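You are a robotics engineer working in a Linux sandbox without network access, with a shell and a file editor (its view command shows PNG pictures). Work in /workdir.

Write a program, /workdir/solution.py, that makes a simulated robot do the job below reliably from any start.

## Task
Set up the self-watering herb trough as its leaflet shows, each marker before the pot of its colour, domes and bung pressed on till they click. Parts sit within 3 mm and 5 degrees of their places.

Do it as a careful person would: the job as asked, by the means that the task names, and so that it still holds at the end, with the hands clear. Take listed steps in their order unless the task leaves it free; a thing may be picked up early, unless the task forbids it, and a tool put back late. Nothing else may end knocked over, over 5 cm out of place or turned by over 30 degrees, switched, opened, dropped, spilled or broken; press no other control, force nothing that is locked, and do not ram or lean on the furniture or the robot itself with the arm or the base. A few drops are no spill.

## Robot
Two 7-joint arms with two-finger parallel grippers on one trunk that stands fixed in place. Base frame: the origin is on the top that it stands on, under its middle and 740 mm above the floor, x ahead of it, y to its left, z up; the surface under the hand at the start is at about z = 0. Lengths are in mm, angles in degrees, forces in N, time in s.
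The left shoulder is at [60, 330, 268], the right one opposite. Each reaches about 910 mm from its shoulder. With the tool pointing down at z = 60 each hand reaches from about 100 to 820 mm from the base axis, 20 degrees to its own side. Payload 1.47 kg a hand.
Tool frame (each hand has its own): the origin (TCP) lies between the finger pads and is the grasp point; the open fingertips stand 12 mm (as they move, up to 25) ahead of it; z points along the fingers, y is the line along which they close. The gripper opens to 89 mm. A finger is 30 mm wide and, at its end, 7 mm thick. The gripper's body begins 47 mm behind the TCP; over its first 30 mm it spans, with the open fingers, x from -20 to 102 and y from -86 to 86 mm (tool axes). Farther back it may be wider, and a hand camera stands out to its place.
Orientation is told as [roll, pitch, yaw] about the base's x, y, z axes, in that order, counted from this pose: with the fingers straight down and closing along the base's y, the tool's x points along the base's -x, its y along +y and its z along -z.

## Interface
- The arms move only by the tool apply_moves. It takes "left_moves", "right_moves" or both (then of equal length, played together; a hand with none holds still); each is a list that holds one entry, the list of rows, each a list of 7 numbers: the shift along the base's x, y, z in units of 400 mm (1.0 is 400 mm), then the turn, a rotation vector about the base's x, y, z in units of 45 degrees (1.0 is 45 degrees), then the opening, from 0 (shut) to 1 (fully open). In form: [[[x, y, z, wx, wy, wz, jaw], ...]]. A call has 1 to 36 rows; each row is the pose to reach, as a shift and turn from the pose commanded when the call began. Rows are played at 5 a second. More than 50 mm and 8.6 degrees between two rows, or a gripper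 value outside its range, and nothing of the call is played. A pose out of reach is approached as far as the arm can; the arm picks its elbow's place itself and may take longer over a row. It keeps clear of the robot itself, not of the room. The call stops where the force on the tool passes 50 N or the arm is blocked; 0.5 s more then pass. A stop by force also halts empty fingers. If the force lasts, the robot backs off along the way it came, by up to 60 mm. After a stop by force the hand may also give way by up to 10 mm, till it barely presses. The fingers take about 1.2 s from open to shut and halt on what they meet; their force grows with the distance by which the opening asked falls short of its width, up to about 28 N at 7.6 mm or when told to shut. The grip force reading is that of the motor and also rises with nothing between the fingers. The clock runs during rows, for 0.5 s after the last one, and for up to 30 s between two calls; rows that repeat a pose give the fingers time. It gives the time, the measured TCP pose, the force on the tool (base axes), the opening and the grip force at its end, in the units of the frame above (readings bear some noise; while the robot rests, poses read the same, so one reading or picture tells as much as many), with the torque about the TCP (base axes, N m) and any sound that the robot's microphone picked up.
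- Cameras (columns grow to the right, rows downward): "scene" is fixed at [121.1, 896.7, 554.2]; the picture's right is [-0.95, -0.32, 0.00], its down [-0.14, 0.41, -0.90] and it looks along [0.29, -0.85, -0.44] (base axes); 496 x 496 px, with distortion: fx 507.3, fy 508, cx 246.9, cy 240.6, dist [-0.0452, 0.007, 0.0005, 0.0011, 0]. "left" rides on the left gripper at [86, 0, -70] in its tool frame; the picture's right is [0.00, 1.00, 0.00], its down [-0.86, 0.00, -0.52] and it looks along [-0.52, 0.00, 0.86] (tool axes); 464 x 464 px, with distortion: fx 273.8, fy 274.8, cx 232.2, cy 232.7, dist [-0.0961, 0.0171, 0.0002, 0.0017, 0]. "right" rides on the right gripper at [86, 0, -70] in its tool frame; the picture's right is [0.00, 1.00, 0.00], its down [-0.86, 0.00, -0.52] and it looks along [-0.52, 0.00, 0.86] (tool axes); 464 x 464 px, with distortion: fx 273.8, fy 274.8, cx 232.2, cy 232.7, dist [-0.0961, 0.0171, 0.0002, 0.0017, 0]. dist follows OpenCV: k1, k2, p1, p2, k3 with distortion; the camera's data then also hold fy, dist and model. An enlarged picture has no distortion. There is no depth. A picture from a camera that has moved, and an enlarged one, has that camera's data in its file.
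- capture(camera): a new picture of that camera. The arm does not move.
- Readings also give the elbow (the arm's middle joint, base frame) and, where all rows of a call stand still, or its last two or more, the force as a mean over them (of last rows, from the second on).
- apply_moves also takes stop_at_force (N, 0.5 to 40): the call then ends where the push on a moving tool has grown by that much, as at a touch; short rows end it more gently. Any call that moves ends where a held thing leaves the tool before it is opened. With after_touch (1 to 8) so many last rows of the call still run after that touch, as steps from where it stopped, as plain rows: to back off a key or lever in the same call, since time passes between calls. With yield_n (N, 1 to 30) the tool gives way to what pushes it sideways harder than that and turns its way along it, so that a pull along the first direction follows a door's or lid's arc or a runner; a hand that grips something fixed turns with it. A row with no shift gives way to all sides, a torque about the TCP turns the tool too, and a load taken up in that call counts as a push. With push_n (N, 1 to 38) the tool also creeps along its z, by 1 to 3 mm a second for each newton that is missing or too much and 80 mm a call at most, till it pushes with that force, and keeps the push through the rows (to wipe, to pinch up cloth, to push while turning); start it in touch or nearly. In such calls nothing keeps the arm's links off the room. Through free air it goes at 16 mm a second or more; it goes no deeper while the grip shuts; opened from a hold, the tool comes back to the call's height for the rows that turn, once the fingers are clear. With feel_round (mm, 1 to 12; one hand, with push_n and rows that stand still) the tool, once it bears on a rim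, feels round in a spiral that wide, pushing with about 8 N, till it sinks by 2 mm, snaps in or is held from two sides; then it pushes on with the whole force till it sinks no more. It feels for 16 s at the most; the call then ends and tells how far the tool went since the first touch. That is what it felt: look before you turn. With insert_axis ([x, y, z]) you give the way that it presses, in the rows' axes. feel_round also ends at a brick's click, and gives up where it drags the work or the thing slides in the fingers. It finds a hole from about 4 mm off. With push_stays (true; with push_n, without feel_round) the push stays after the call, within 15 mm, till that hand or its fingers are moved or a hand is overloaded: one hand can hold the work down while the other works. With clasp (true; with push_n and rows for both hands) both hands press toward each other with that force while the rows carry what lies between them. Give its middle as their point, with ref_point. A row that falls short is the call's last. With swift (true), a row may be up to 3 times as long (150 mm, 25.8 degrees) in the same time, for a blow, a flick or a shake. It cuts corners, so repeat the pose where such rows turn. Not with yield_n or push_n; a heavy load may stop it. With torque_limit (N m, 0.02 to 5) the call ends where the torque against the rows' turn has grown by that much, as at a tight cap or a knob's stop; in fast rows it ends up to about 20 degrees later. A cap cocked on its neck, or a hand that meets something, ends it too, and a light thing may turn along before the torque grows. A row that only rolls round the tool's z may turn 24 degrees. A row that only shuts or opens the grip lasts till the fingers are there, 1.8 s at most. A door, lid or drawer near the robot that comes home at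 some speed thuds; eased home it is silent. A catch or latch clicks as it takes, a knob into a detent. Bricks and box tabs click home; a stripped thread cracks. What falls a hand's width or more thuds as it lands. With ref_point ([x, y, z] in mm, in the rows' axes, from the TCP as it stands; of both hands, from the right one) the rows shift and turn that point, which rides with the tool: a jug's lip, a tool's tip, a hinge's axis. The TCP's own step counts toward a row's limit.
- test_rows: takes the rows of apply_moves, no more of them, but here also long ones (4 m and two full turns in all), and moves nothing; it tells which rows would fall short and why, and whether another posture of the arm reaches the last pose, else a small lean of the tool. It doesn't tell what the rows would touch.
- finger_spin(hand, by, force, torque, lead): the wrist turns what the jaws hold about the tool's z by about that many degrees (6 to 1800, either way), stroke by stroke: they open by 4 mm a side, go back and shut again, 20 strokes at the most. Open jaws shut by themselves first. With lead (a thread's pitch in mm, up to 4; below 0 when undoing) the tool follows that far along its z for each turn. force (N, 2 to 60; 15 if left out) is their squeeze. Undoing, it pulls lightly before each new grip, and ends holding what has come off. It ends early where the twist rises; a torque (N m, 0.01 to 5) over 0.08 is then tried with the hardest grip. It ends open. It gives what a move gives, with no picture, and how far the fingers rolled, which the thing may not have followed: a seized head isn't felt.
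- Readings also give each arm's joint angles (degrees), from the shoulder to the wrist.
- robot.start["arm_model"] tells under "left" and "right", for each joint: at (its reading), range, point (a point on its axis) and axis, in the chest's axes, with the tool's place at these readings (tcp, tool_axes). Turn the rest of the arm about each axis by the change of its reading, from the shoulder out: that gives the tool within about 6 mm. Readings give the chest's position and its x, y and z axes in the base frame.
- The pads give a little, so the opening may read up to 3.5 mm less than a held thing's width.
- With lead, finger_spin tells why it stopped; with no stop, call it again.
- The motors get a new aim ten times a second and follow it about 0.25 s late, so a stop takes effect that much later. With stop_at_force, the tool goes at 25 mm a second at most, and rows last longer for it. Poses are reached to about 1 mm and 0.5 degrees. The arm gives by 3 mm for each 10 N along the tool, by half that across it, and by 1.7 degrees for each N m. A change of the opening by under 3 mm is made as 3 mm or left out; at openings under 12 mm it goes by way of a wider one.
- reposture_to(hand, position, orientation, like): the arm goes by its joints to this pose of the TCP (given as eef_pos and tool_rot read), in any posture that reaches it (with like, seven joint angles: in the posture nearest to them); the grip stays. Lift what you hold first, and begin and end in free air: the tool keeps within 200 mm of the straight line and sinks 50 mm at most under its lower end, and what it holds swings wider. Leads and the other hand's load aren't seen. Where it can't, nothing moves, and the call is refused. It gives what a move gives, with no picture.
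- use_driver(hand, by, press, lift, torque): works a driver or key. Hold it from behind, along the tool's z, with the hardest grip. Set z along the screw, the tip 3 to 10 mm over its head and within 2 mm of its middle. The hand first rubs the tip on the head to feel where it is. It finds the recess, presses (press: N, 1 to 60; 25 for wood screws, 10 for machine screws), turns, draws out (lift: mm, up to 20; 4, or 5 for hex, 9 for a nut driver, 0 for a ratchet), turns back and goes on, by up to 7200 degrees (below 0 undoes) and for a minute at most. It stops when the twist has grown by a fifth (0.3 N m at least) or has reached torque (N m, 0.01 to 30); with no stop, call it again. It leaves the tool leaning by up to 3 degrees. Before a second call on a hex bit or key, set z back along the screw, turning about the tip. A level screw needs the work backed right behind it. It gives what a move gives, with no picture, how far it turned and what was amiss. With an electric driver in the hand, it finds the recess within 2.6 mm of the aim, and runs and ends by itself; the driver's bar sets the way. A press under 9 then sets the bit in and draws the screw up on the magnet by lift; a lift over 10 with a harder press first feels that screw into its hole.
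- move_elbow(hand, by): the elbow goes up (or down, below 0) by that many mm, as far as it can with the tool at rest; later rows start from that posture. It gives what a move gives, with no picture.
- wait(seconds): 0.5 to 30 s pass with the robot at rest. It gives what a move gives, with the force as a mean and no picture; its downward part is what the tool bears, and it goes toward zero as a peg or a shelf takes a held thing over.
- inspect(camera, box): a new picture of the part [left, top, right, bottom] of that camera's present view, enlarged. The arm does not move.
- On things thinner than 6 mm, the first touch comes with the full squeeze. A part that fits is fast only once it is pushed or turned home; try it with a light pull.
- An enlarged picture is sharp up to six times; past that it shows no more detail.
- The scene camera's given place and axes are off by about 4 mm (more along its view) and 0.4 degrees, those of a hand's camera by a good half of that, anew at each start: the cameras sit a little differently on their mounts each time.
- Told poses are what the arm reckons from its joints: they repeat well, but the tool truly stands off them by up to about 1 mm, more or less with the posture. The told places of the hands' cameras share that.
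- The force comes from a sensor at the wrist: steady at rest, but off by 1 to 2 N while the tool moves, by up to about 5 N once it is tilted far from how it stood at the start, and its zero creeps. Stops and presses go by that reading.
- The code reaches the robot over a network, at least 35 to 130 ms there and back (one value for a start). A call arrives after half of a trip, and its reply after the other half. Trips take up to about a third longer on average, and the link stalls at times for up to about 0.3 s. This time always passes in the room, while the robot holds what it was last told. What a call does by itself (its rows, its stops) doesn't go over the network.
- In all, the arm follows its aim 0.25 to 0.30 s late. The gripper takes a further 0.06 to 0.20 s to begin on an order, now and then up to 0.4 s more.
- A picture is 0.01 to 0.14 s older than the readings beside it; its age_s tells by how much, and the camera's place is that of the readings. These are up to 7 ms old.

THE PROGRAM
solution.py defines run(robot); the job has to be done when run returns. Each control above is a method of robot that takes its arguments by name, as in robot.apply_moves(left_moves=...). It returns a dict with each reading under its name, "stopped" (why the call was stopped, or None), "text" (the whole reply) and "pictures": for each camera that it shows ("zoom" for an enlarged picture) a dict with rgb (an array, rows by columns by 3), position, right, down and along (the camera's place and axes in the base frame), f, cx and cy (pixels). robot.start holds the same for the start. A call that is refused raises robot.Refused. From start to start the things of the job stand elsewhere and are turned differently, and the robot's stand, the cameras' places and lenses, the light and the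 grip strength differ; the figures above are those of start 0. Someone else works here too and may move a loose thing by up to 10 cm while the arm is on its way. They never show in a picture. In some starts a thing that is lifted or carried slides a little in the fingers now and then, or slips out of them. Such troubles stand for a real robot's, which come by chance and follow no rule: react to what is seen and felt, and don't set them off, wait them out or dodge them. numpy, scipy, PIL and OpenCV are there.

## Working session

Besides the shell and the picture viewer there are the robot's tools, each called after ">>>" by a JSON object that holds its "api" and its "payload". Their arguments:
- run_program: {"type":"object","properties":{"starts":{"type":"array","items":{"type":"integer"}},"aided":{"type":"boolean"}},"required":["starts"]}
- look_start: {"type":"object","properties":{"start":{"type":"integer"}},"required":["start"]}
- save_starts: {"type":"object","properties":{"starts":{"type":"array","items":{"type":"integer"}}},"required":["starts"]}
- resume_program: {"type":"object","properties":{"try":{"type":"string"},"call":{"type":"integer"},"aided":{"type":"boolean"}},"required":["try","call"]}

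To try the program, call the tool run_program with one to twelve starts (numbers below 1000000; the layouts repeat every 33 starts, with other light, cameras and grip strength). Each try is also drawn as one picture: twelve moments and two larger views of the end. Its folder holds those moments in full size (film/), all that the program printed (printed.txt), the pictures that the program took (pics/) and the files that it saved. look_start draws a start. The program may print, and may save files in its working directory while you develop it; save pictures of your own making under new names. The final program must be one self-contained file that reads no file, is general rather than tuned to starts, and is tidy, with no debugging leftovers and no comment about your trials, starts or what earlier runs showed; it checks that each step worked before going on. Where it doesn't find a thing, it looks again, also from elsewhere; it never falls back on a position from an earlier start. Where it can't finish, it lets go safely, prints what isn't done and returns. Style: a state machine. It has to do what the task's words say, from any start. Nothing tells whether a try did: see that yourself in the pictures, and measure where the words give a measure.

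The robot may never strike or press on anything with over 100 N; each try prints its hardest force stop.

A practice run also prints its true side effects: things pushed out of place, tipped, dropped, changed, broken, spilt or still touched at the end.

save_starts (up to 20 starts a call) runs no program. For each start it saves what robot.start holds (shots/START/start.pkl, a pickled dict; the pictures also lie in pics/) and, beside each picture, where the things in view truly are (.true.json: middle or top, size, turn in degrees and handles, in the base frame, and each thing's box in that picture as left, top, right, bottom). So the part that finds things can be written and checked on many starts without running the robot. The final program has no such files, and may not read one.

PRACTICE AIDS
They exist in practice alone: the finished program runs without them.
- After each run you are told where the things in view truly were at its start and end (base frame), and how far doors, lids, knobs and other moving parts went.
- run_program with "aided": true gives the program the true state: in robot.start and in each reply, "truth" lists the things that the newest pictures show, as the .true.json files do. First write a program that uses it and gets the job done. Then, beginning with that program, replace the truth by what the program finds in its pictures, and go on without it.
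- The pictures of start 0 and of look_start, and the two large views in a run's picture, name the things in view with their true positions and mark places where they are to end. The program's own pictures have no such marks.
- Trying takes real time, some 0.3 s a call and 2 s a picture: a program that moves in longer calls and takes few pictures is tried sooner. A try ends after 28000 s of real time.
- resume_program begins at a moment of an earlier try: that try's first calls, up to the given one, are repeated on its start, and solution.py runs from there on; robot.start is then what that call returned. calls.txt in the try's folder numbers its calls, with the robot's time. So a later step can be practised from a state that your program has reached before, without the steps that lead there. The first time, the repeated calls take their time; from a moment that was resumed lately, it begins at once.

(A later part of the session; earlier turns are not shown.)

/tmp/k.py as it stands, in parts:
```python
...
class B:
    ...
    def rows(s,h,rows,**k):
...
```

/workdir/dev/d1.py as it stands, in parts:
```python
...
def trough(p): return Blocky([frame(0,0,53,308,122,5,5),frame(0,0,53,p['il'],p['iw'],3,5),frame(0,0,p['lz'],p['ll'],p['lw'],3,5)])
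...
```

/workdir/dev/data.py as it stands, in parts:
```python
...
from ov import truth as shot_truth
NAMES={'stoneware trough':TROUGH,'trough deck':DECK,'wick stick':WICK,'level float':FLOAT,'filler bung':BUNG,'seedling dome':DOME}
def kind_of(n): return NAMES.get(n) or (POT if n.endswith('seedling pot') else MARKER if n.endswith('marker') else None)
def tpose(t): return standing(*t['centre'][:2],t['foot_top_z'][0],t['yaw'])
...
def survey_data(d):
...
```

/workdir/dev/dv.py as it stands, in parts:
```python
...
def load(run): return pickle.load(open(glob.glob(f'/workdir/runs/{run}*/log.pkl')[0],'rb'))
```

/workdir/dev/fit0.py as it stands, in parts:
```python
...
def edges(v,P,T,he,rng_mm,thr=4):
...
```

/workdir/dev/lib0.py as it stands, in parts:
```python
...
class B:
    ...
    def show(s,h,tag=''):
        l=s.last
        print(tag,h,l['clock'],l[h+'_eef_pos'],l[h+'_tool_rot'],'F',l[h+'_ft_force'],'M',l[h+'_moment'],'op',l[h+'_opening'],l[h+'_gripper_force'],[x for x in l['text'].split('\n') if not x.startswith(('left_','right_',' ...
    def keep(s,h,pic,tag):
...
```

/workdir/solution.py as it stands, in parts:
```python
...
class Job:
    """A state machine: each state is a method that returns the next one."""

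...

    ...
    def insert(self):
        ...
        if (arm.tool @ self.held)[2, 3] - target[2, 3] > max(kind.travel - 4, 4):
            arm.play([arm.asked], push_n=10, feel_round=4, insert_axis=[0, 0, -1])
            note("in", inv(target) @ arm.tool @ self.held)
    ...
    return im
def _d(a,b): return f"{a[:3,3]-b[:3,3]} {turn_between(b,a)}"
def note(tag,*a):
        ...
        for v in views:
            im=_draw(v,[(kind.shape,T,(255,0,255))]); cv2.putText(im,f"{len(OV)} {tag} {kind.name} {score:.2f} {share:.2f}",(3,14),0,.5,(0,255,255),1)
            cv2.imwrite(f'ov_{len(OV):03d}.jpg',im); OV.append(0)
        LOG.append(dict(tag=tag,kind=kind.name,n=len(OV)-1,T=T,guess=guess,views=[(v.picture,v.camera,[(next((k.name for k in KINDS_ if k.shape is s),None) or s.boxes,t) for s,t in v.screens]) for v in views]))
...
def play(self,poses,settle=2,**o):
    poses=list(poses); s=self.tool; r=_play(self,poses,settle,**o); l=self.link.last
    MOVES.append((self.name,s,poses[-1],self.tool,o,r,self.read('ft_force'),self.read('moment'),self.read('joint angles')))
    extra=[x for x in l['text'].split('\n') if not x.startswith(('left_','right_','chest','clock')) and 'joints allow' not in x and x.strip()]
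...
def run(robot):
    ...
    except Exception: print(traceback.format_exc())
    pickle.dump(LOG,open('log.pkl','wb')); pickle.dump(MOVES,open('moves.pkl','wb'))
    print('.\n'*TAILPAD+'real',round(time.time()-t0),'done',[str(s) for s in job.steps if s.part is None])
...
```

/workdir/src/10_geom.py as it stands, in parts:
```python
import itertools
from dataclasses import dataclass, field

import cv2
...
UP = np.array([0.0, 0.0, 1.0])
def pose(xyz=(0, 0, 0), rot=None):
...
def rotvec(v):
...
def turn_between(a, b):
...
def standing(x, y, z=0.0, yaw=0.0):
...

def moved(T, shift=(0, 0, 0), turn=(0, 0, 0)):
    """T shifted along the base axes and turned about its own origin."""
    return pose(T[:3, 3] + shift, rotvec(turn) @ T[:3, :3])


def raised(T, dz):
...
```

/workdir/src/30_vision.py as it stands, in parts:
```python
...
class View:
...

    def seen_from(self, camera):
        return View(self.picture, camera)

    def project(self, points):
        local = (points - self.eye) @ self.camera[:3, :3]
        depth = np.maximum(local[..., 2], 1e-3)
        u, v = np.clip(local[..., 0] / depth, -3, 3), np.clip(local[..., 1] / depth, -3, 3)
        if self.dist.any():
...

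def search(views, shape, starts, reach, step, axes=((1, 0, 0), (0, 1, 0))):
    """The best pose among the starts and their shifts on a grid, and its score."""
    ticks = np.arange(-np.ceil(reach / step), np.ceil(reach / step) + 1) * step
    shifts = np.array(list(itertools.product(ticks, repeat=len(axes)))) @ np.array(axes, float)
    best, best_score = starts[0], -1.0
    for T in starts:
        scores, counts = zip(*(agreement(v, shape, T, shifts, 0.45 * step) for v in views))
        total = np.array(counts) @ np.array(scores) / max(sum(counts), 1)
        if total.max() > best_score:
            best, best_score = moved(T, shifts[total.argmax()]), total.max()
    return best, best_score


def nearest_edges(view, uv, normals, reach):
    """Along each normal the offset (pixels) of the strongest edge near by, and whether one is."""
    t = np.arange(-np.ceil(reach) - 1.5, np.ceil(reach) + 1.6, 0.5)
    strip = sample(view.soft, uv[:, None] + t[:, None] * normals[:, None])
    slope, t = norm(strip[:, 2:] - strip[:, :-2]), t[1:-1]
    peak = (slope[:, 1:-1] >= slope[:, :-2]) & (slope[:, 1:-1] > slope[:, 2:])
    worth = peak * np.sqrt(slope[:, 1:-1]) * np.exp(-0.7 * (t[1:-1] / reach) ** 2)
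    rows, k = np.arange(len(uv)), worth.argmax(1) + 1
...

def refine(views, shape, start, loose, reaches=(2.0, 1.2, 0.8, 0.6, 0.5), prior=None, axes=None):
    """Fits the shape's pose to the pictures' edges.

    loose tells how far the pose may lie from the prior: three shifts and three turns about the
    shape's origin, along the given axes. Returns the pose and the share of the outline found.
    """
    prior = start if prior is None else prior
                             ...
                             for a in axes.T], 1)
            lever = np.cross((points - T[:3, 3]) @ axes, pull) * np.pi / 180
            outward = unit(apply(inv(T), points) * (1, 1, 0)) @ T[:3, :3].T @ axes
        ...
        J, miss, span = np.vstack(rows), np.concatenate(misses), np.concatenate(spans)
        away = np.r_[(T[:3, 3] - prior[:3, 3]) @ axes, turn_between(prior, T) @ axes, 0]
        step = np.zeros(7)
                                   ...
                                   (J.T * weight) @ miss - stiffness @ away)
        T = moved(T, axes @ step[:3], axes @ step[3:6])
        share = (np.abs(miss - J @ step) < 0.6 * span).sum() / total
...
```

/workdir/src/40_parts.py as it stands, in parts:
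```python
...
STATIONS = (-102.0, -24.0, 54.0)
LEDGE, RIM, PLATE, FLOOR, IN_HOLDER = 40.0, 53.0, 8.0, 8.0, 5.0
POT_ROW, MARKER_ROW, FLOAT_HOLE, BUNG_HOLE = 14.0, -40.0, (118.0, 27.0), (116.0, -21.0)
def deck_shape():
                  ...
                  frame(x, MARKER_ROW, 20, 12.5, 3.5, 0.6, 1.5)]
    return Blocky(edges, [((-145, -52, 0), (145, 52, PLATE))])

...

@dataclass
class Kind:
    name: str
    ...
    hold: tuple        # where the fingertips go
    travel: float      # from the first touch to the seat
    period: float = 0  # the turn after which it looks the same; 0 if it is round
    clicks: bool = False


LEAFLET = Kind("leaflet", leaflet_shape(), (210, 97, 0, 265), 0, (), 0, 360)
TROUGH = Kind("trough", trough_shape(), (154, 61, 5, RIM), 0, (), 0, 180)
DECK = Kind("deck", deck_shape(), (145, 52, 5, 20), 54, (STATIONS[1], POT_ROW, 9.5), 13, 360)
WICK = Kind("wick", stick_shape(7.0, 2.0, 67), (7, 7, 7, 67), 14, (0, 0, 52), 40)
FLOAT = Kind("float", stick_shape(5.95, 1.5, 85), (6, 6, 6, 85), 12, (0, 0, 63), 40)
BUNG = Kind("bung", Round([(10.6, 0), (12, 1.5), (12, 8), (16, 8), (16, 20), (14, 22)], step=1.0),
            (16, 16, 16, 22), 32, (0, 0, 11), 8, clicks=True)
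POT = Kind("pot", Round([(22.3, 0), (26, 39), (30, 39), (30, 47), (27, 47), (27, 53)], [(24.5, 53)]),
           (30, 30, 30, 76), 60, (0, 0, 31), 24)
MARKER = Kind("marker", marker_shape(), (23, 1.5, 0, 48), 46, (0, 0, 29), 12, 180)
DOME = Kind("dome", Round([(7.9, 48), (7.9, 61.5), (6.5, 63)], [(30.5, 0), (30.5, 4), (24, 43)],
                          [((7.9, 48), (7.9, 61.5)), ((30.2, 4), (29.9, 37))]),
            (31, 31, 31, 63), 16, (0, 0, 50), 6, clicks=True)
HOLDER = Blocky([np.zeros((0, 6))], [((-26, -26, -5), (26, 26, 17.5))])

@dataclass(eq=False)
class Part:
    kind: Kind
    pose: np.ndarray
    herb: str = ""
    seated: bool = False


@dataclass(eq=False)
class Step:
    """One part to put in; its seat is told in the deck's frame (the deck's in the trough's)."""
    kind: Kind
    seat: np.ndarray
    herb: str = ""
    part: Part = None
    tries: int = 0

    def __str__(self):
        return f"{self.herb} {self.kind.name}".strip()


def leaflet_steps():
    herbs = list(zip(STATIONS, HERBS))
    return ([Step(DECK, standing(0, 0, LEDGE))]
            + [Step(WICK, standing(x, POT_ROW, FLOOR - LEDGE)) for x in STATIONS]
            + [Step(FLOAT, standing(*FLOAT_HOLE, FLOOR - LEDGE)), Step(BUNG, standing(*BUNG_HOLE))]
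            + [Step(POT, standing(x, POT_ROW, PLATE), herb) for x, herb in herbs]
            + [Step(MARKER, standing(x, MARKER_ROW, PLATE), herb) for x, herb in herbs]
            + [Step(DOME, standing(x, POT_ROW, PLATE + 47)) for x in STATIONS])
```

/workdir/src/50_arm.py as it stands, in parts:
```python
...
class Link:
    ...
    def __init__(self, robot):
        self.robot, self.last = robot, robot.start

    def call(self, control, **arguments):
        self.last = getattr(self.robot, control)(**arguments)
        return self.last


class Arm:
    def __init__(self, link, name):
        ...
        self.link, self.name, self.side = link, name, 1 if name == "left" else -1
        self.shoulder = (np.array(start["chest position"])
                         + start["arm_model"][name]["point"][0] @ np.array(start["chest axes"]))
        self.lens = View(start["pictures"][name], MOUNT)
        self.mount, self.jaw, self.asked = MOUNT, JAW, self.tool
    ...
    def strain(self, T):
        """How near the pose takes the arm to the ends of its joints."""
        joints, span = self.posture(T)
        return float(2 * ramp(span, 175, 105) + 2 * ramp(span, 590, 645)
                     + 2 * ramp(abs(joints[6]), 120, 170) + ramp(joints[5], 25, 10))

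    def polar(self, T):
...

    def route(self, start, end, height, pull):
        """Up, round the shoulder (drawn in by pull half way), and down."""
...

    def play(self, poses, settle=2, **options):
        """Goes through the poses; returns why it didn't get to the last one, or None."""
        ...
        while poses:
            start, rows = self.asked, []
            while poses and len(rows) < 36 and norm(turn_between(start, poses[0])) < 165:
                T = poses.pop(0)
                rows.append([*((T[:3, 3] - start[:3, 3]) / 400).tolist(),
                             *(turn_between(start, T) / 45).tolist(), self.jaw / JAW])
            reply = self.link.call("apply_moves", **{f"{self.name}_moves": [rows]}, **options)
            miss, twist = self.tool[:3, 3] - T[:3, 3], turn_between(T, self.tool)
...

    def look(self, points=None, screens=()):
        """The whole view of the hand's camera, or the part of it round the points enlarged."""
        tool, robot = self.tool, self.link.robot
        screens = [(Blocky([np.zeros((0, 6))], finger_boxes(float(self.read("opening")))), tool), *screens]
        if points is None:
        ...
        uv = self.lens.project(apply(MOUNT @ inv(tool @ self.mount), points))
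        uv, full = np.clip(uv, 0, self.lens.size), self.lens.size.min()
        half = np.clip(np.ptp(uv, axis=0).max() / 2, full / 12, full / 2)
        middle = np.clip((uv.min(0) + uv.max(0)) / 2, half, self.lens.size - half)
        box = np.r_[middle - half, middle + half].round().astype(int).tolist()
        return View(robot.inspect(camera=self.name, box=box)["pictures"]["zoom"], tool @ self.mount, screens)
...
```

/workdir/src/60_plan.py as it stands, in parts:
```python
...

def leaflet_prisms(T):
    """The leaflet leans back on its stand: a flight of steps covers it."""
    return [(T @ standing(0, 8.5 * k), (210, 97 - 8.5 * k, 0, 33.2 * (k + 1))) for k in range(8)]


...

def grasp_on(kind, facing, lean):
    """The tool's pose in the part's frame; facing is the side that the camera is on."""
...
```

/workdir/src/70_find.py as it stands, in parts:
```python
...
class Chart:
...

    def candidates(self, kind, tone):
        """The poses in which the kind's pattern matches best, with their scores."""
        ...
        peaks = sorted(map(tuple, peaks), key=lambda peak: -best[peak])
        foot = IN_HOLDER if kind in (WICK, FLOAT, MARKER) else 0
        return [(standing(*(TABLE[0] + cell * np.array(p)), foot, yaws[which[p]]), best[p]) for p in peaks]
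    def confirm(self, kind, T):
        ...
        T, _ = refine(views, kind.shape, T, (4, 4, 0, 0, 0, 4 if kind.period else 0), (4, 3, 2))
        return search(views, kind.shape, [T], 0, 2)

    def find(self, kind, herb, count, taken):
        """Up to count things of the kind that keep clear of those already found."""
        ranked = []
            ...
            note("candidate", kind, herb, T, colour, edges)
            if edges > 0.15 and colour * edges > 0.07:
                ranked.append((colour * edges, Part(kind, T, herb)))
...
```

```bash
cd /workdir && cp -r src /tmp/src_v1 && python - <<'E'
s=open('src/30_vision.py').read()
a=s.index('def search(')
b=s.index('def nearest_edges')
s=s[:a]+'''def search(views, shape, starts, reach, step, axes=((1, 0, 0), (0, 1, 0))):
    """The best pose among the starts and their shifts on a grid, and its score."""
    counts = np.ceil(np.broadcast_to(reach, len(axes)) / step)
    ticks = [np.arange(-n, n + 1) * step for n in counts]
    shifts = np.array(list(itertools.product(*ticks))) @ np.array(axes, float)
    best, best_score = starts[0], -1.0
    for T in starts:
        scores, counts = zip(*(agreement(v, shape, T, shifts, 0.45 * step) for v in views))
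        total = np.array(counts) @ np.array(scores) / max(sum(counts), 1)
        if total.max() > best_score:
            best, best_score = moved(T, shifts[total.argmax()]), total.max()
    return best, best_score


def match(views, shape, T, slack=0.8):
    """How well the shape's outline lies on the pictures' edges, up to 1."""
    return search(views, shape, [T], 0, slack)[1]


'''+s[b:]
s=s.replace('''def refine(views, shape, start, loose, reaches=(2.0, 1.2, 0.8, 0.6, 0.5), prior=None, axes=None):
    """Fits the shape's pose to the pictures' edges.

    loose tells how far the pose may lie from the prior: three shifts and three turns about the
    shape's origin, along the given axes. Returns the pose and the share of the outline found.
    """''','''def refine(views, shape, start, loose, reaches=(2.0, 1.2, 0.8, 0.6, 0.5), prior=None, axes=None,
           pivot=(0, 0, 0)):
    """Fits the shape's pose to the pictures' edges.

    loose tells how far the pose may lie from the prior: three shifts of the shape's pivot and three
    turns about it, along the given axes. Returns the pose and the share of the outline found.
    """''')
s=s.replace("lever = np.cross((points - T[:3, 3]) @ axes, pull)","lever = np.cross((points - apply(T, pivot)) @ axes, pull)")
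s=s.replace("away = np.r_[(T[:3, 3] - prior[:3, 3]) @ axes,","away = np.r_[(apply(T, pivot) - apply(prior, pivot)) @ axes,")
s=s.replace("T = moved(T, axes @ step[:3], axes @ step[3:6])","T = moved(T, axes @ step[:3], axes @ step[3:6], pivot)")
open('src/30_vision.py','w').write(s)

s=open('src/10_geom.py').read()
s=s.replace('''def moved(T, shift=(0, 0, 0), turn=(0, 0, 0)):
    """T shifted along the base axes and turned about its own origin."""
    return pose(T[:3, 3] + shift, rotvec(turn) @ T[:3, :3])
''','''def moved(T, shift=(0, 0, 0), turn=(0, 0, 0), pivot=(0, 0, 0)):
    """T shifted along the base axes and turned about a point given in its own frame."""
    rot = rotvec(turn) @ T[:3, :3]
    return pose(T[:3, 3] + shift + (T[:3, :3] - rot) @ pivot, rot)
''')
open('src/10_geom.py','w').write(s)

s=open('src/70_find.py').read()
s=s.replace("return search(views, kind.shape, [T], 0, 2)","return T, match(views, kind.shape, T, 2)")
open('src/70_find.py','w').write(s)

s=open('src/40_parts.py').read()
s=s.replace('''    return Blocky(edges, [((-145, -52, 0), (145, 52, PLATE))])''','''    sockets = [((x - 11, MARKER_ROW + y - 2, PLATE - 1), (x + 11, MARKER_ROW + y + 2, 20))
               for x in STATIONS for y in (-4, 4)]
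    return Blocky(edges, [((-145, -52, 0), (145, 52, PLATE)), *sockets])''')
s=s.replace("60, (0, 0, 31), 24)","60, (0, 0, 31), 27)")
open('src/40_parts.py','w').write(s)

s=open('src/50_arm.py').read()
s=s.replace('''        self.robot, self.last = robot, robot.start

    def call(self, control, **arguments):
        self.last = getattr(self.robot, control)(**arguments)
        return self.last
''','''        self.robot, self.last, self.clicks = robot, robot.start, 0

    def call(self, control, **arguments):
        self.last = getattr(self.robot, control)(**arguments)
        self.clicks += bool(re.search(r"heard:.*(snap|click)", self.last["text"]))
        return self.last
''')
s=s.replace('''        self.shoulder = (np.array(start["chest position"])
                         + start["arm_model"][name]["point"][0] @ np.array(start["chest axes"]))
''','''        self.shoulder, self.far_shoulder = (
            start["chest position"] + start["arm_model"][n]["point"][0] @ np.array(start["chest axes"])
            for n in (name, "right" if name == "left" else "left"))
''')
s=s.replace('''        """How near the pose takes the arm to the ends of its joints."""
        joints, span = self.posture(T)
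        return float(2 * ramp(span, 175, 105) + 2 * ramp(span, 590, 645)
                     + 2 * ramp(abs(joints[6]), 120, 170) + ramp(joints[5], 25, 10))
''','''        """How near the pose takes the arm to the ends of its joints, or to the other arm."""
        joints, span = self.posture(T)
        apart = norm((apply(T, (0, 0, -130)) - self.far_shoulder)[:2])
        return float(2 * ramp(span, 175, 105) + 2 * ramp(span, 590, 645) + 3 * ramp(apart, 250, 160)
                     + 2 * ramp(abs(joints[6]), 120, 170) + ramp(joints[5], 25, 10))
''')
s=s.replace('''    def play(self, poses, settle=2, **options):''','''    def row(self, T):
        return [*((T[:3, 3] - self.asked[:3, 3]) / 400).tolist(),
                *(turn_between(self.asked, T) / 45).tolist(), self.jaw / JAW]

    def reaches(self, stops, height):
        """Asks the robot whether the arm gets to these poses in turn, going over at that height."""
        way = []
        for start, end in zip([self.asked, *stops], stops):
            way += [*self.route(start, end, height, 0, 6)[:-1:3], raised(end, 60), end]
        reply = self.link.robot.test_rows(**{f"{self.name}_moves": [[self.row(T) for T in way]]})
        return "fall short" not in reply["text"]

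    def play(self, poses, settle=2, **options):''')
s=s.replace('''            start, rows = self.asked, []
            while poses and len(rows) < 36 and norm(turn_between(start, poses[0])) < 165:
                T = poses.pop(0)
                rows.append([*((T[:3, 3] - start[:3, 3]) / 400).tolist(),
                             *(turn_between(start, T) / 45).tolist(), self.jaw / JAW])
''','''            rows = []
            while poses and len(rows) < 36 and norm(turn_between(self.asked, poses[0])) < 165:
                T = poses.pop(0)
                rows.append(self.row(T))
''')
a=s.index('    def route('); b=s.index('    # moves')
s=s[:a]+'''    def arc(self, start, end, height, pull, count):
        """Poses at that height round the shoulder, drawn in by pull half way."""
        a, b = self.polar(start), self.polar(end)
        tilts = [pose(rot=rotvec((0, 0, -yaw_of(T))) @ T[:3, :3]) for T in (start, end)]
        lean, way = turn_between(*tilts), []
        for t in np.linspace(0, 1, count):
            radius, bearing, swing = a + t * (b - a)
            radius = max(radius - pull * np.sin(np.pi * t), min(a[0], b[0], 300))
            way.append(self.at(radius, bearing, swing, height, rotvec(lean * t) @ tilts[0][:3, :3]))
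        return way

    def route(self, start, end, height, pull):
        """Up, over and down, in steps that the robot takes as rows."""
        way = self.arc(start, end, height, pull, 41)
        kept = [start, way[0]]
        for T, after in zip(way[1:], way[2:]):
            if len(between(kept[-1], after, 45)) > 1:
                kept.append(T)
        kept += [way[-1], end]
        return [T for p, q in zip(kept, kept[1:]) for T in between(p, q, 45)]

'''+s[b:]
s=s.replace('''        """Asks the robot whether the arm gets to these poses in turn, going over at that height."""
        way = []
        for start, end in zip([self.asked, *stops], stops):
            way += [*self.route(start, end, height, 0, 6)[:-1:3], raised(end, 60), end]
''','''        """Asks the robot whether the arm gets to these poses in turn, going over at that height."""
        way = []
        for start, end in zip([self.asked, *stops], stops):
            way += [*self.arc(start, end, height, 0, 6), end]
''')
open('src/50_arm.py','w').write(s)
s=open('src/10_geom.py').read()
s=s.replace("import itertools\nfrom dataclasses import dataclass, field","import itertools\nimport re\nfrom dataclasses import dataclass")
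open('src/10_geom.py','w').write(s)

s=open('src/60_plan.py').read()
a=s.index('def grasp_on')
s=s[:a]+'''@dataclass(eq=False)
class Plan:
    cost: float
    arm: Arm
    part: Part
    grasp: np.ndarray  # the tool's pose in the part's frame
    width: float       # between the pads
    turn: float        # of the part in its seat

    def target(self, seat):
        return seat @ standing(0, 0, 0, self.turn)


def grips_on(kind):
    """Ways to hold a part: width, place of the fingertips, sides for the camera, and a cost."""
    if kind is MARKER:
        return [(kind.width, kind.hold, (90, 270), 0), (3, (0, 0, 33), (0, 180), 4)]
    return [(kind.width, kind.hold, range(0, 360, 15), 0)]


def plans_for(rooms, part, seat):
    """For each arm, grip and lean the best way to take the part and turn it for its seat."""
    kind, plans = part.kind, []

    def cost(arm, T, points, rise):
        radius, _, swing = arm.polar(T)
        strain = max(arm.strain(T), arm.strain(raised(T, rise))) + radius / 1500 + abs(swing) / 2000
        return strain + (rooms[arm].crowding(apply(T, points), 14, 0.3) if strain < 50 else 0)

    for width, hold, facings, price in grips_on(kind):
        taking, leaving = hand_points(width + 16), hand_points(max(width + 8, 15))
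        for arm, lean in itertools.product(rooms, (0, 10, 20, -12)):
            tips = np.array(hold) + UP * 12 * abs(np.sin(np.radians(lean)))
            grasps = {f: tips_at(tips, f, lean, width) for f in facings}
            take = {f: cost(arm, part.pose @ G, taking, 70) for f, G in grasps.items()}
            leave = {f: cost(arm, seat @ G, leaving, kind.travel + 60) + (kind is MARKER and f == 90)
                     for f, G in grasps.items()}
            total, a, b = min((take[a] + leave[b], a, b) for a in facings for b in facings
                              if (b - a) % (kind.period or 15) == 0)
            plans.append(Plan(total + price + (lean / 20) ** 2, arm, part, grasps[a], width, b - a))
    return plans


def plan_press(rooms, top, at_hand):
    """Chooses the arm and the pose in which its shut fingertips rest on the point."""
    points, options = hand_points(0), []
    for arm, lean, facing in itertools.product(rooms, (0, 10, -10), range(0, 360, 15)):
        T = tips_at(top, facing, lean, 0)
        cost = (max(arm.strain(T), arm.strain(raised(T, 50))) + abs(lean) / 4 + (arm is not at_hand)
                + rooms[arm].crowding(apply(T, points), 14, 0.3) + abs(arm.polar(T)[2]) / 500)
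        options.append((cost, arm, T))
    return min(options, key=lambda option: option[0])[1:]


'''
s=s.replace('''@dataclass(eq=False)
class Plan:''','''def tips_at(point, facing, lean, opening):
    """The tool's pose with its fingertips at the point; facing is the side that the camera is on."""
    turn = rotvec((0, 0, facing)) @ rotvec((0, lean, 0)) @ DOWN
    return pose(point - turn[:, 2] * fingertip(opening), turn)


@dataclass(eq=False)
class Plan:''')
open('src/60_plan.py','w').write(s)
E
cat > src/80_job.py <<'E'
# ---------------------------------------------------------------- the job

PARK = (400, 45, 400)   # radius, bearing (outward) and height round the arm's own shoulder
LOOKOUTS = ([PARK, (460, 10, 400), (460, -35, 400), (290, -45, 400), (290, 25, 400)],
            [(300, 75, 360), (520, 35, 380), (400, -10, 360), (400, -55, 360), (260, -10, 340)])
SEARCH_ORDER = (TROUGH, DECK, LEAFLET, POT, DOME, FLOAT, BUNG, MARKER, WICK)
TRIES, AIMS, SURVEYS = 5, 5, 16


def around(kind, T, margin):
    a, b, _, height = kind.size
    return apply(T, box_points((-a - margin, -b - margin, 0), (a + margin, b + margin, height), 400))


class Job:
    """A state machine: each state is a method that returns the next one."""

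    def __init__(self, robot):
        self.link = Link(robot)
        self.arms = [Arm(self.link, "left"), Arm(self.link, "right")]
        self.steps, self.loose, self.fixtures, self.ghosts = leaflet_steps(), [], [], []
        self.trough = self.step = self.plan = self.part = self.arm = None
        self.held = self.gripped = None     # the part's pose in the tool's frame: seen, and as taken
        self.surveys = self.aims = self.clicks = 0

    # what is known

    @property
    def deck(self):
        return self.steps[0].part

    def seated(self):
        return [step.part for step in self.steps if step.part]

    def seat(self):
        return (self.deck or self.trough).pose @ self.step.seat

    def target(self):
        return self.plan.target(self.seat())

    def place_deck(self, T):
        """The trough and all that is in it go with the deck."""
        self.trough.pose = T @ inv(self.steps[0].seat)
        for step in self.steps:
            if step.part:
                step.part.pose = T if step.kind is DECK else T @ step.seat

    def feet(self):
        return np.array([arm.shoulder[:2] for arm in self.arms] + [(0, 0)])

    def room(self, arm, but=None):
        prisms = [(standing(*a.shoulder[:2]), (62, 62, 62, 330) if a is arm else (85, 85, 85, 700))
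                  for a in self.arms]
        prisms += [(standing(0, 0), (60, 60, 60, 700)), *self.fixtures]
        prisms += [(p.pose, p.kind.size) for p in self.loose + self.seated()[1:] if p is not but]
        return Room(prisms + (trough_prisms(self.trough.pose) if self.trough else []))

    def rooms(self, but):
        return {arm: self.room(arm, but) for arm in self.arms}

    def holding(self):
        return abs(self.arm.read("opening") - self.plan.width + 1) < 4

    # getting about

    def travel(self, arm, T):
        points = hand_points(arm.jaw)
        if arm is self.arm and self.held is not None:
            points = np.vstack([points, apply(self.held, part_points(self.part.kind))])
        return arm.play(best_route(arm, self.room(arm), T, points))

    def park(self, arm):
        T = arm.lookout(*PARK)
        if norm(arm.tool[:3, 3] - T[:3, 3]) > 20:
            self.travel(arm, T)
            if arm is not self.arm or self.held is None:
                arm.reposture(T)

    def make_way(self, arm):
        for other in self.arms:
            if other is not arm:
                self.park(other)

    def bring(self, arm, T):
        self.make_way(arm)
        return self.travel(arm, T)

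    # seeing

    def screens(self, arm, part=None):
        """What may hide the part from that arm's camera."""
        screens = []
        if part:
            others = [p for p in [self.trough, *self.loose, *self.seated()] if p is not part]
            screens = [(p.kind.shape, p.pose) for p in others
                       if p.kind is not DOME and gap(p.pose, part.pose) < 220]
        if part in self.loose and part.kind in IN_BLOCKS:
            screens.append((HOLDER, part.pose))
        if arm is self.arm and self.held is not None and part is not self.part:
            screens.append((self.part.kind.shape, arm.tool @ self.held))
        return screens

    def fit(self, view, part, reach, pivot=(0, 0, 0)):
        """Measures a part that stands about where it is thought to; None if it isn't there."""
        kind, views = part.kind, [view.behind(self.screens(self.arm, part))]
        turns = np.array([0, -1, 1, -2, 2]) * reach / 5 if kind.period else (0,)
        starts = [moved(part.pose, turn=(0, 0, t), pivot=pivot) for t in turns]
        T, _ = search(views, kind.shape, starts, reach, max(1.0, reach / 12))
        tilt = 1.0 if kind in IN_BLOCKS else 0.2
        T, share = refine(views, kind.shape, T, (3, 3, 0.8, tilt, tilt, 3 if kind.period else 0),
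                          pivot=pivot)
        score = match(views, kind.shape, T)
        note("sight", kind, views, T, part.pose, score, share)
        return T if share > 0.45 and score > 0.35 else None

    def sight(self, part):
        """Looks at a part, more widely if it isn't where it was."""
        for reach in (6, 20):
            T = self.fit(self.arm.look(around(part.kind, part.pose, reach + 2)), part, reach)
            if T is not None:
                part.pose = T
                return True
        return False

    def sight_seat(self, view, reach):
        """Measures where the seat of the present step is."""
        if self.deck is None:
            T = self.fit(view, self.trough, reach)
            self.trough.pose = self.trough.pose if T is None else T
        else:
            T = self.fit(view, self.deck, reach, (*self.step.seat[:2, 3], PLATE))
            if T is not None:
                self.place_deck(T)
        return T is not None

    def sight_held(self, view):
        """Measures how the part sits in the fingers, where it may have slid."""
        kind, tool = self.part.kind, self.arm.tool
        views, shape = [view.behind(self.screens(self.arm, self.part))], kind.shape
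        prior, axes = tool @ self.gripped, tool[:3, :3]
        pads = apply(inv(self.gripped), (0, 0, fingertip(self.plan.width) - 8))
        twist, across = 1.0 if kind.period else 0, np.cross(axes[:, 1], UP)
        T, _ = search(views, shape, [prior], 2.25, 0.75, [across])
        T, share = refine(views, shape, T, (1.5, 0.4, 0.7, 0.5, 1.2, twist), prior=prior, axes=axes,
                          pivot=pads)
        score = match(views, shape, T)
        starts = [moved(prior, -6 * UP, axes[:, 1] * t, pads) for t in range(-12, 13, 3)]
        slid, _ = search(views, shape, starts, (5, 10), 1.25, [across, UP])
        slid, slid_share = refine(views, shape, slid, (2.5, 0.4, 4, 0.5, 4, twist), axes=axes, pivot=pads)
        slid_score = match(views, shape, slid)
        note("slid", kind, views, slid, prior, slid_score, slid_share)
        if slid_score > score + 0.07:
            T, share, score = slid, slid_share, slid_score
        note("held", kind, views, T, prior, score, share)
        if share < 0.4 or score < 0.3:
            return False
        self.held = inv(tool) @ T
        if T is slid:
            self.gripped = self.held
        return True

    def look_at_held(self):
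        return self.arm.look(around(self.part.kind, self.arm.tool @ self.held, 12))

    def look_at_seat(self, *more):
        if self.deck is None:
            return self.arm.look()
        spot = self.deck.pose @ standing(*self.step.seat[:2, 3], PLATE)
        return self.arm.look(np.vstack([apply(spot, box_points((-42, -42, 0), (42, 42, 0), 90)), *more]))

    def offset(self):
        """From the seat to the held part's foot."""
        return (self.arm.tool @ self.held - self.target())[:3, 3]

    def take_stock(self, views):
        """Finds the trough, the leaflet and all loose parts; tells whether all were there."""
        chart, found, complete = Chart(views, self.feet()), [], True
        wanted = [(TROUGH, ""), (LEAFLET, "")] + [
            (step.kind, step.herb) for step in self.steps
            if not step.part and not (step is self.step and self.held is not None)]
        for kind, herb in sorted(dict.fromkeys(wanted), key=lambda w: SEARCH_ORDER.index(w[0])):
            ghosts = [p.pose for p in self.ghosts if p.kind is kind]
            parts = chart.find(kind, herb, wanted.count((kind, herb)), found, ghosts)
            found += parts
            complete &= len(parts) == wanted.count((kind, herb))
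        self.loose = [p for p in found if p.kind not in (TROUGH, LEAFLET)]
        self.fixtures += [prism for p in found for prism in fixed_prisms(p)]
        for p in found:
            if p.kind is TROUGH:
                front = yaw_of(self.trough.pose) if self.trough else -90
                p.pose = standing(*p.pose[:3, 3], front + wrap(yaw_of(p.pose) - front, 180))
                self.trough = p
                self.place_deck(p.pose @ self.steps[0].seat)
        note("stock", found, complete)
        return complete

    # states

    def begin(self):
        for arm in sorted(self.arms, key=lambda arm: -arm.side * arm.tool[1, 3]):
            if not arm.reposture(arm.lookout(*PARK)):
                self.park(arm)
            arm.grip(JAW)
            if not arm.calibrate():
                self.travel(arm, arm.lookout(300, 60, 300))
                arm.calibrate()
                self.park(arm)
        return self.survey

    def survey(self):
        self.surveys += 1
        views = []
        for lookouts in LOOKOUTS:
            for arm in sorted(self.arms, key=lambda arm: arm is not self.arm):
                if arm is not self.arm or self.held is None:
                    arm.grip(0)
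                for lookout in lookouts:
                    self.bring(arm, arm.lookout(*lookout))
                    views.append(arm.look().behind(self.screens(arm)))
                    note("survey", arm, views[-1])
            if self.take_stock(views):
                break
        if self.trough is None or self.surveys > SURVEYS:
            return self.finish
        return self.choose if self.held is None else self.carry

    def choose(self):
        self.step = step = next((step for step in self.steps if not step.part), None)
        if step is None or step.tries >= TRIES:
            return self.finish
        step.tries += 1
        plans = [plan for p in self.loose if (p.kind, p.herb) == (step.kind, step.herb)
                 for plan in plans_for(self.rooms(p), p, self.seat())]
        if not plans:
            return self.survey
        for plan in sorted(plans, key=lambda plan: plan.cost)[:8]:
            stops = [plan.part.pose @ plan.grasp, plan.target(self.seat()) @ plan.grasp]
            if plan.cost < 100:
                self.make_way(plan.arm)
                if plan.cost < 2 or plan.arm.reaches(stops, stops[1][2, 3] + step.kind.travel + 60):
                    self.plan, self.arm, self.part = plan, plan.arm, plan.part
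                    return self.locate
                note("out of reach", plan.arm.name, plan.cost)
        return self.finish

    def locate(self):
        arm, part = self.arm, self.part
        arm.jaw = JAW if part.kind is DECK else self.plan.width + 16
        self.bring(arm, raised(part.pose @ self.plan.grasp, 170 if part.kind is DECK else 65))
        if self.sight(part):
            return self.take
        self.ghosts.append(part)
        return self.survey

    def take(self):
        arm, part, kind = self.arm, self.part, self.part.kind
        arm.jaw = self.plan.width + 16
        part.pose = standing(*apply(part.pose, kind.hold), yaw_of(part.pose)) @ inv(pose(kind.hold))
        T = part.pose @ self.plan.grasp
        if arm.move(raised(T, kind.size[3] - kind.hold[2] + 6)) or arm.move(T, stop_at_force=8):
            return self.back_off
        arm.grip(self.plan.width - 9)
        if not self.holding():
            return self.back_off
        self.held = inv(arm.tool) @ part.pose
        self.held[1, 3] -= apply(self.held, kind.hold)[1]
        self.gripped, self.aims, self.clicks = self.held, 0, self.link.clicks
        self.loose.remove(part)
        if arm.move(raised(T, 25), 8, settle=0) or arm.move(raised(T, 70)):
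            return self.check_grip
        return self.carry if self.sight_held(self.look_at_held()) else self.check_grip

    def check_grip(self):
        """Something went amiss with a part in the hand."""
        self.arm.play([self.arm.asked])
        self.aims += 1
        if not self.holding():
            return self.back_off
        return self.carry if self.aims < AIMS else self.finish

    def back_off(self):
        self.held = None
        self.arm.grip(self.plan.width + 16)
        self.arm.move(raised(self.arm.asked, 70))
        return self.survey

    def carry(self):
        kind, target = self.part.kind, self.target()
        tallest = max([RIM] + [p.pose[2, 3] + p.kind.size[3] for p in self.seated()])
        rise = max(kind.travel + 55, tallest + 10 - target[2, 3])
        self.bring(self.arm, raised(target @ inv(self.held), rise))
        return self.aim if self.holding() else self.back_off

    def aim(self):
        view = self.look_at_seat()
        if not (self.sight_seat(view, 6) or self.sight_seat(view, 20)):
            return self.survey
        if not self.sight_held(self.look_at_held()):
            return self.check_grip
        if self.arm.move(raised(self.target() @ inv(self.held), self.part.kind.travel + 8)):
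            return self.check_grip
        return self.insert

    def insert(self):
        arm, kind = self.arm, self.part.kind
        view = self.look_at_seat(around(kind, arm.tool @ self.held, 4))
        if not self.sight_held(view):
            return self.check_grip
        if kind in IN_BLOCKS and not self.sight_seat(view, 2):
            return self.check_grip
        T = self.target() @ inv(self.held)
        above = raised(T, kind.travel + 6)
        arm.play(between(arm.asked, above, 5) + between(above, raised(T, -4), 2.5), stop_at_force=11)
        note("in", self.offset())
        if self.holding() and self.offset()[2] > kind.proud:
            arm.play([arm.asked], push_n=10, feel_round=3, insert_axis=[0, 0, -1])
            if self.offset()[2] > 2 and self.offset()[2] < kind.travel - 3:
                arm.move(raised(arm.asked, -self.offset()[2] - 3), 2.5, stop_at_force=11)
            note("in", self.offset())
        if not self.holding():
            return self.back_off
        if self.offset()[2] > kind.proud or norm(self.offset()[:2]) > 4:
            arm.move(raised(arm.asked, kind.travel + 10 - self.offset()[2]), 8)
            return self.check_grip
        return self.release

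    def release(self):
        arm, part = self.arm, self.part
        part.pose, self.held = self.target(), None
        arm.grip(max(self.plan.width + 8, 15))
        arm.move(raised(arm.asked, 65), 20)
        return self.verify

    def verify(self):
        part, seat = self.part, self.target()
        if not self.sight(part):
            return self.survey
        off = apply(part.pose, part.kind.hold) - apply(seat, part.kind.hold)
        note("off", off)
        if norm(off[:2]) > 4 or off[2] > part.kind.proud:
            self.loose.append(part)
            return self.choose
        if part.kind.clicks and self.link.clicks == self.clicks:
            return self.press
        return self.done

    def press(self):
        part = self.part
        self.arm, T = plan_press(self.rooms(part), apply(part.pose, (0, 0, part.kind.size[3])), self.arm)
        arm = self.arm
        self.loose.append(part)
        arm.grip(0)
        self.bring(arm, raised(T, 15))
        self.loose.remove(part)
        arm.move(raised(T, -5), 3, stop_at_force=4)
        for force in (15, 24, 32, 38, 38):
            if self.link.clicks == self.clicks:
                arm.play([arm.asked] * 6, push_n=force)
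                note("pressed", inv(T) @ arm.tool)
        arm.move(raised(arm.asked, 75), 25)
        self.step.tries += 1
        if self.link.clicks > self.clicks:
            return self.done
        return self.verify if self.step.tries < TRIES else self.finish

    def done(self):
        self.step.part = self.part
        if self.part.kind is DECK:
            self.place_deck(self.part.pose)
        return self.choose

    def finish(self):
        if self.held is not None:
            T = self.part.pose @ inv(self.held)
            self.bring(self.arm, raised(T, 40))
            self.arm.move(raised(T, -3), 4, stop_at_force=8)
            self.arm.grip(self.plan.width + 16)
            self.arm.move(raised(self.arm.asked, 70))
            self.held = None
        for arm in sorted(self.arms, key=lambda arm: arm is not self.arm):
            self.park(arm)
        left = [str(step) for step in self.steps if not step.part]
        print("Not done: " + ", ".join(left) if left else "The herb trough is set up.")
        return None


def run(robot):
    state = Job(robot).begin
    while state:
        state = state()
E
python - <<'E'
s=open('/workdir/src/30_vision.py').read()
s=s.replace('''    def seen_from(self, camera):
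        return View(self.picture, camera)
''','''    def seen_from(self, camera):
        return View(self.picture, camera)

    def behind(self, screens):
        """The same view with more shapes, given with their poses, that hide what is behind them."""
        return View(self.picture, self.camera, self.screens + screens)
''')
open('/workdir/src/30_vision.py','w').write(s)
s=open('/workdir/src/50_arm.py').read()
s=s.replace('''    def look(self, points=None, screens=()):''','''    def look(self, points=None):''')
s=s.replace('''finger_boxes(float(self.read("opening")))), tool), *screens]''','''finger_boxes(float(self.read("opening")))), tool)]''')
s=s.replace('''    def arc(self''','''    def lookout(self, radius, bearing, z):
        return self.at(radius, self.side * bearing, 0, z)

    def arc(self''')
s=s.replace('''        uv, full = np.clip(uv, 0, self.lens.size), self.lens.size.min()
''','''        uv, full = np.clip(uv, 0, self.lens.size), self.lens.size.min()
        if np.ptp(uv, axis=0).max() > 0.9 * full:
            return self.look()
''')
open('/workdir/src/50_arm.py','w').write(s)
s=open('/workdir/src/40_parts.py').read()
s=s.replace('''    travel: float      # from the first touch to the seat
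''','''    travel: float      # from the first touch to the seat
    proud: float       # how far above its seat it may stand when it is let go
''')
s=s.replace("0, (), 0, 360)","0, (), 0, 0, 360)").replace("0, (), 0, 180)","0, (), 0, 0, 180)").replace("9.5), 13, 360)","9.5), 13, 4, 360)")
s=s.replace("(0, 0, 52), 40)","(0, 0, 52), 40, 5)").replace("(0, 0, 63), 40)","(0, 0, 63), 40, 5)").replace("(0, 0, 11), 8, clicks","(0, 0, 11), 8, 4, clicks")
s=s.replace("(0, 0, 31), 27)","(0, 0, 31), 27, 3.5)").replace("(0, 0, 29), 12, 180)","(0, 0, 29), 12, 3.5, 180)").replace("(0, 0, 50), 6, clicks","(0, 0, 50), 6, 4.2, clicks")
s=s.replace("HOLDER = ","IN_BLOCKS = (WICK, FLOAT, MARKER)\nHOLDER = ")
s=s.replace("@dataclass\nclass Kind","@dataclass(eq=False)\nclass Kind").replace('''    herb: str = ""
    seated: bool = False
''','''    herb: str = ""
''')
open('/workdir/src/40_parts.py','w').write(s)
s=open('/workdir/src/60_plan.py').read()
s=s.replace('''def leaflet_prisms(T):
    """The leaflet leans back on its stand: a flight of steps covers it."""
    return [(T @ standing(0, 8.5 * k), (210, 97 - 8.5 * k, 0, 33.2 * (k + 1))) for k in range(8)]
''','''def fixed_prisms(part):
    """What stays on the table: the leaflet, as a flight of steps, and the blocks that parts stand in."""
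    if part.kind is LEAFLET:
        return [(part.pose @ standing(0, 8.5 * k), (210, 97 - 8.5 * k, 0, 33.2 * (k + 1)))
                for k in range(8)]
    if part.kind in IN_BLOCKS:
        return [(part.pose, (42, 20, 0, 17) if part.kind is MARKER else (30, 30, 30, 17))]
    return []
''')
open('/workdir/src/60_plan.py','w').write(s)
s=open('/workdir/src/70_find.py').read()
s=s.replace("kind in (WICK, FLOAT, MARKER)","kind in IN_BLOCKS")
s=s.replace('''    def find(self, kind, herb, count, taken):
        """Up to count things of the kind that keep clear of those already found."""''','''    def find(self, kind, herb, count, taken, ghosts=()):
        """Up to count things of the kind, clear of those already found and of earlier mistakes."""''')
s=s.replace("if edges > 0.15 and colour * edges > 0.07:","if edges > 0.15 and colour * edges > 0.07 and all(gap(T, G) > 5 for G in ghosts):")
open('/workdir/src/70_find.py','w').write(s)
E
cat > dev/hooks.py <<'E'


# ======== dev hooks
import pickle, time, traceback
np.set_printoptions(precision=1,suppress=True,linewidth=220)
LOG=[]; MOVES=[]; OV=[]; TRUTH=[None]; JOB=[None]; TXT=[]; SUM=[]
def say(*a): TXT.append(' '.join(map(str,a)))
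def _draw(v,items):
    im=np.ascontiguousarray(v.rgb[:,:,::-1]).copy()
    for sh,T,c in items:
        for u in v.trace(sh,T)[1]: cv2.circle(im,tuple(int(x) for x in u*8),5,c,-1,cv2.LINE_AA,3)
    return im
def _d(a,b): return f"{a[:3,3]-b[:3,3]} {turn_between(b,a)}"
KINDS_=[TROUGH,DECK,WICK,FLOAT,BUNG,POT,MARKER,DOME,LEAFLET]
NAMES={'stoneware trough':TROUGH,'trough deck':DECK,'wick stick':WICK,'level float':FLOAT,'filler bung':BUNG,'seedling dome':DOME,'herb trough leaflet':LEAFLET}
def _kind(n): return NAMES.get(n) or (POT if n.endswith('seedling pot') else MARKER if n.endswith('marker') else None)
def _true(kind,T):
    c=apply(T,(0,0,kind.size[3]/2)); tt=[t for t in TRUTH[0] or [] if _kind(t['name']) is kind]
    if not tt: return None,''
    t=min(tt,key=lambda t:norm(c-t['centre'])); return t,f" TRUE err {c-t['centre']} tilt {tilt_of(T):.1f}/{t['tilt']}"
PICS={}
def note(tag,*a):
    if tag in('sight','held','slid'):
        kind,views,T,guess,score,share=a; v=views[0]; t,e=_true(kind,T); j=JOB[0]
        if tag!='slid':
            im=_draw(v,[(kind.shape,T,(255,0,255))]); cv2.putText(im,f"{len(OV)} {tag} {kind.name} {score:.2f} {share:.2f}",(3,14),0,.5,(0,255,255),1)
            cv2.imwrite(f'ov_{len(OV):03d}.jpg',im); OV.append(0)
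            LOG.append(dict(tag=tag,kind=kind.name,n=len(OV)-1,T=T,guess=guess,truth=t,tool=j.arm.tool,width=j.plan.width,views=[(v.picture,v.camera,[(next((k.name for k in KINDS_ if k.shape is s),None) or s.boxes,t) for s,t in v.screens])]))
        say(f"   {tag} {kind.name} #{len(OV)-1} at {T[:3,3]} d {_d(T,guess)} sc {score:.2f} sh {share:.2f}{e}")
        if tag=='held' and norm(apply(T,kind.hold)-apply(guess,kind.hold))>2.5: SUM.append(f"slide{norm(apply(T,kind.hold)-apply(guess,kind.hold)):.0f}/{norm(turn_between(T,guess)):.0f}")
    elif tag=='survey': LOG.append(dict(tag=tag,hand=a[0].name,pic=a[1].picture,camera=a[1].camera,tool=a[0].tool,truth=TRUTH[0]))
    elif tag=='candidate': pass
    elif tag=='stock': say('   stock',a[1],*[f"{p.herb}{p.kind.name}({p.pose[0,3]:.0f},{p.pose[1,3]:.0f},{yaw_of(p.pose):.0f})" for p in a[0]]); a[1] or SUM.append('incomplete')
    else: say('  ',tag,*[_d(x,np.eye(4)) if getattr(x,'shape',0)==(4,4) else x for x in a])
_play=Arm.play
def play(self,poses,settle=2,**o):
    poses=list(poses); s=self.tool; r=_play(self,poses,settle,**o); l=self.link.last
    MOVES.append((self.name,s,poses[-1],self.tool,o,r,self.read('ft_force'),self.read('moment'),self.read('joint angles')))
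    extra=[x for x in l['text'].split('\n') if not x.startswith(('left_','right_','chest','clock','head pan','truth')) and 'joints allow' not in x and x.strip()]
    if 'feel_round' in o: SUM.append('feel')
    if r and not o: SUM.append('['+r[:60]+']')
    if VERBOSE or r or extra or o: say(f"     {self.name[0]} {l['clock']} n{len(poses)} {o or ''} err {_d(self.tool,poses[-1])} F {self.read('ft_force')} op {self.read('opening')} {self.read('gripper_force')}",*[x[:230] for x in extra])
    return r
Arm.play=play
class Spy:
    def __init__(self,r): self.r=r
    def __getattr__(self,k):
        f=getattr(self.r,k)
        if k not in('capture','inspect','test_rows'): return f
        def g(**a):
            x=f(**a)
            if k=='test_rows': say('   test',x['text'][:300])
            else: TRUTH[0]=x.get('truth')
            return x
        return g
NORMAL={'begin':'survey','survey':'choose','choose':'locate','locate':'take','take':'carry','carry':'aim','aim':'insert','insert':'release','release':'verify','verify':'done press','press':'done','done':'choose','finish':'None'}
def run(robot):
    job=JOB[0]=Job(Spy(robot)); state=job.begin; t0=time.time()
    try:
        while state:
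            name=state.__name__; state=state(); nxt=state.__name__ if state else 'None'
            if nxt=='locate':
                G=job.plan.grasp; say(f"== {job.step} t={job.link.last['clock']} {job.arm.name} cost {job.plan.cost:.2f} w {job.plan.width} lean {np.degrees(np.arcsin(-G[2,0])):.0f} polar {job.arm.polar(job.part.pose@G).round()} {job.arm.polar(job.target()@G).round()} q {job.arm.read('joint angles').round()}")
                SUM.append('|'+(job.step.herb[:1]+job.step.kind.name[:2])+(f"(c{job.plan.cost:.0f})" if job.plan.cost>4 else ''))
            elif nxt not in NORMAL.get(name,''): say(f'  >>> {name} -> {nxt} t={job.link.last["clock"]}'); SUM.append(f'{name}>{nxt}')
    except Exception: say(traceback.format_exc()); print(traceback.format_exc()[-900:])
    pickle.dump(LOG,open('log.pkl','wb')); pickle.dump(MOVES,open('moves.pkl','wb')); open('log.txt','w').write('\n'.join(TXT)+'\n')
    print(' '.join(SUM),'real',round(time.time()-t0))
E
cat > dev/plantest.py <<'E'
import sys,time; sys.path.insert(0,'/workdir/dev')
from data import *
def layout(s):
    tr={}
    for d in glob.glob('runs/*_start*'):
        if int(d.split('start')[1])%33==s and int(d[5:8])>=14 and os.path.exists(d+'/log.pkl'):
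            try: t=survey_data(d)[1]
            except Exception: continue
            if len(t)>len(tr) and len([x for x in t if kind_of(x['name'])])<=16: tr=t
    return tr or shot_truth(s)
for s in map(int,sys.argv[1:]):
    class R: start=pickle.load(open(f'shots/{s}/start.pkl','rb'))
    J=Job(R); t0=time.time()
    for t in layout(s):
        T=tpose(t); n=t['name']; kind=kind_of(n)
        if 'herb trough leaflet' in n: J.fixtures+=fixed_prisms(Part(LEAFLET,T)); continue
        if kind is None: continue
        p=Part(kind,T,n.split()[0] if kind in(POT,MARKER) else ''); J.fixtures+=fixed_prisms(p)
        if kind is TROUGH: p.pose=standing(*T[:3,3],wrap(t['yaw']+90,180)-90); J.trough=p
        else: J.loose.append(p)
    out=[]; n=len(J.loose)
    for st in J.steps:
        J.step=st; pls=[pl for p in J.loose if (p.kind,p.herb)==(st.kind,st.herb) for pl in plans_for(J.rooms(p),p,J.seat())]
        if not pls: continue
        pl=min(pls,key=lambda o:o.cost); p=pl.part
        G=pl.grasp; a=pl.arm.polar(p.pose@G); b=pl.arm.polar(pl.target(J.seat())@G)
        if pl.cost>4: out.append(f"{st} {pl.arm.name[0]} c{pl.cost:.1f} w{pl.width} l{np.degrees(np.arcsin(-G[2,0])):.0f} {a[0]:.0f}/{a[2]:.0f}>{b[0]:.0f}/{b[2]:.0f}")
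        p.pose=pl.target(J.seat()); J.loose.remove(p); st.part=p
    print(s,n,round(time.time()-t0),' | '.join(out),flush=True)
E
(python dev/plantest.py $(seq 0 16) > /tmp/p1.txt & python dev/plantest.py $(seq 17 32) > /tmp/p2.txt; wait); cat /tmp/p1.txt /tmp/p2.txt
```

```text
Traceback (most recent call last):
Traceback (most recent call last):
  File "/workdir/dev/plantest.py", line 2, in <module>
    from data import *
  File "/workdir/dev/data.py", line 2, in <module>
    from dv import *
  File "/workdir/dev/dv.py", line 4, in <module>
    for f in sorted(glob.glob('/workdir/src/[0-9]*.py')): exec(compile(open(f).read(),f,'exec'))
                                                          ~~~~^^^^^^^^^^^^^^^^^^^^^^^^^^^^^^^^^^
  File "/workdir/src/40_parts.py", line 6, in <module>
    LEDGE, RIM, PLATE, FLOOR, IN_IN_BLOCKS = (WICK, FLOAT, MARKER)
                                              ^^^^
NameError: name 'WICK' is not defined
  File "/workdir/dev/plantest.py", line 2, in <module>
    from data import *
  File "/workdir/dev/data.py", line 2, in <module>
    from dv import *
  File "/workdir/dev/dv.py", line 4, in <module>
    for f in sorted(glob.glob('/workdir/src/[0-9]*.py')): exec(compile(open(f).read(),f,'exec'))
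                                                          ~~~~^^^^^^^^^^^^^^^^^^^^^^^^^^^^^^^^^^
  File "/workdir/src/40_parts.py", line 6, in <module>
    LEDGE, RIM, PLATE, FLOOR, IN_IN_BLOCKS = (WICK, FLOAT, MARKER)
                                              ^^^^
NameError: name 'WICK' is not defined
```

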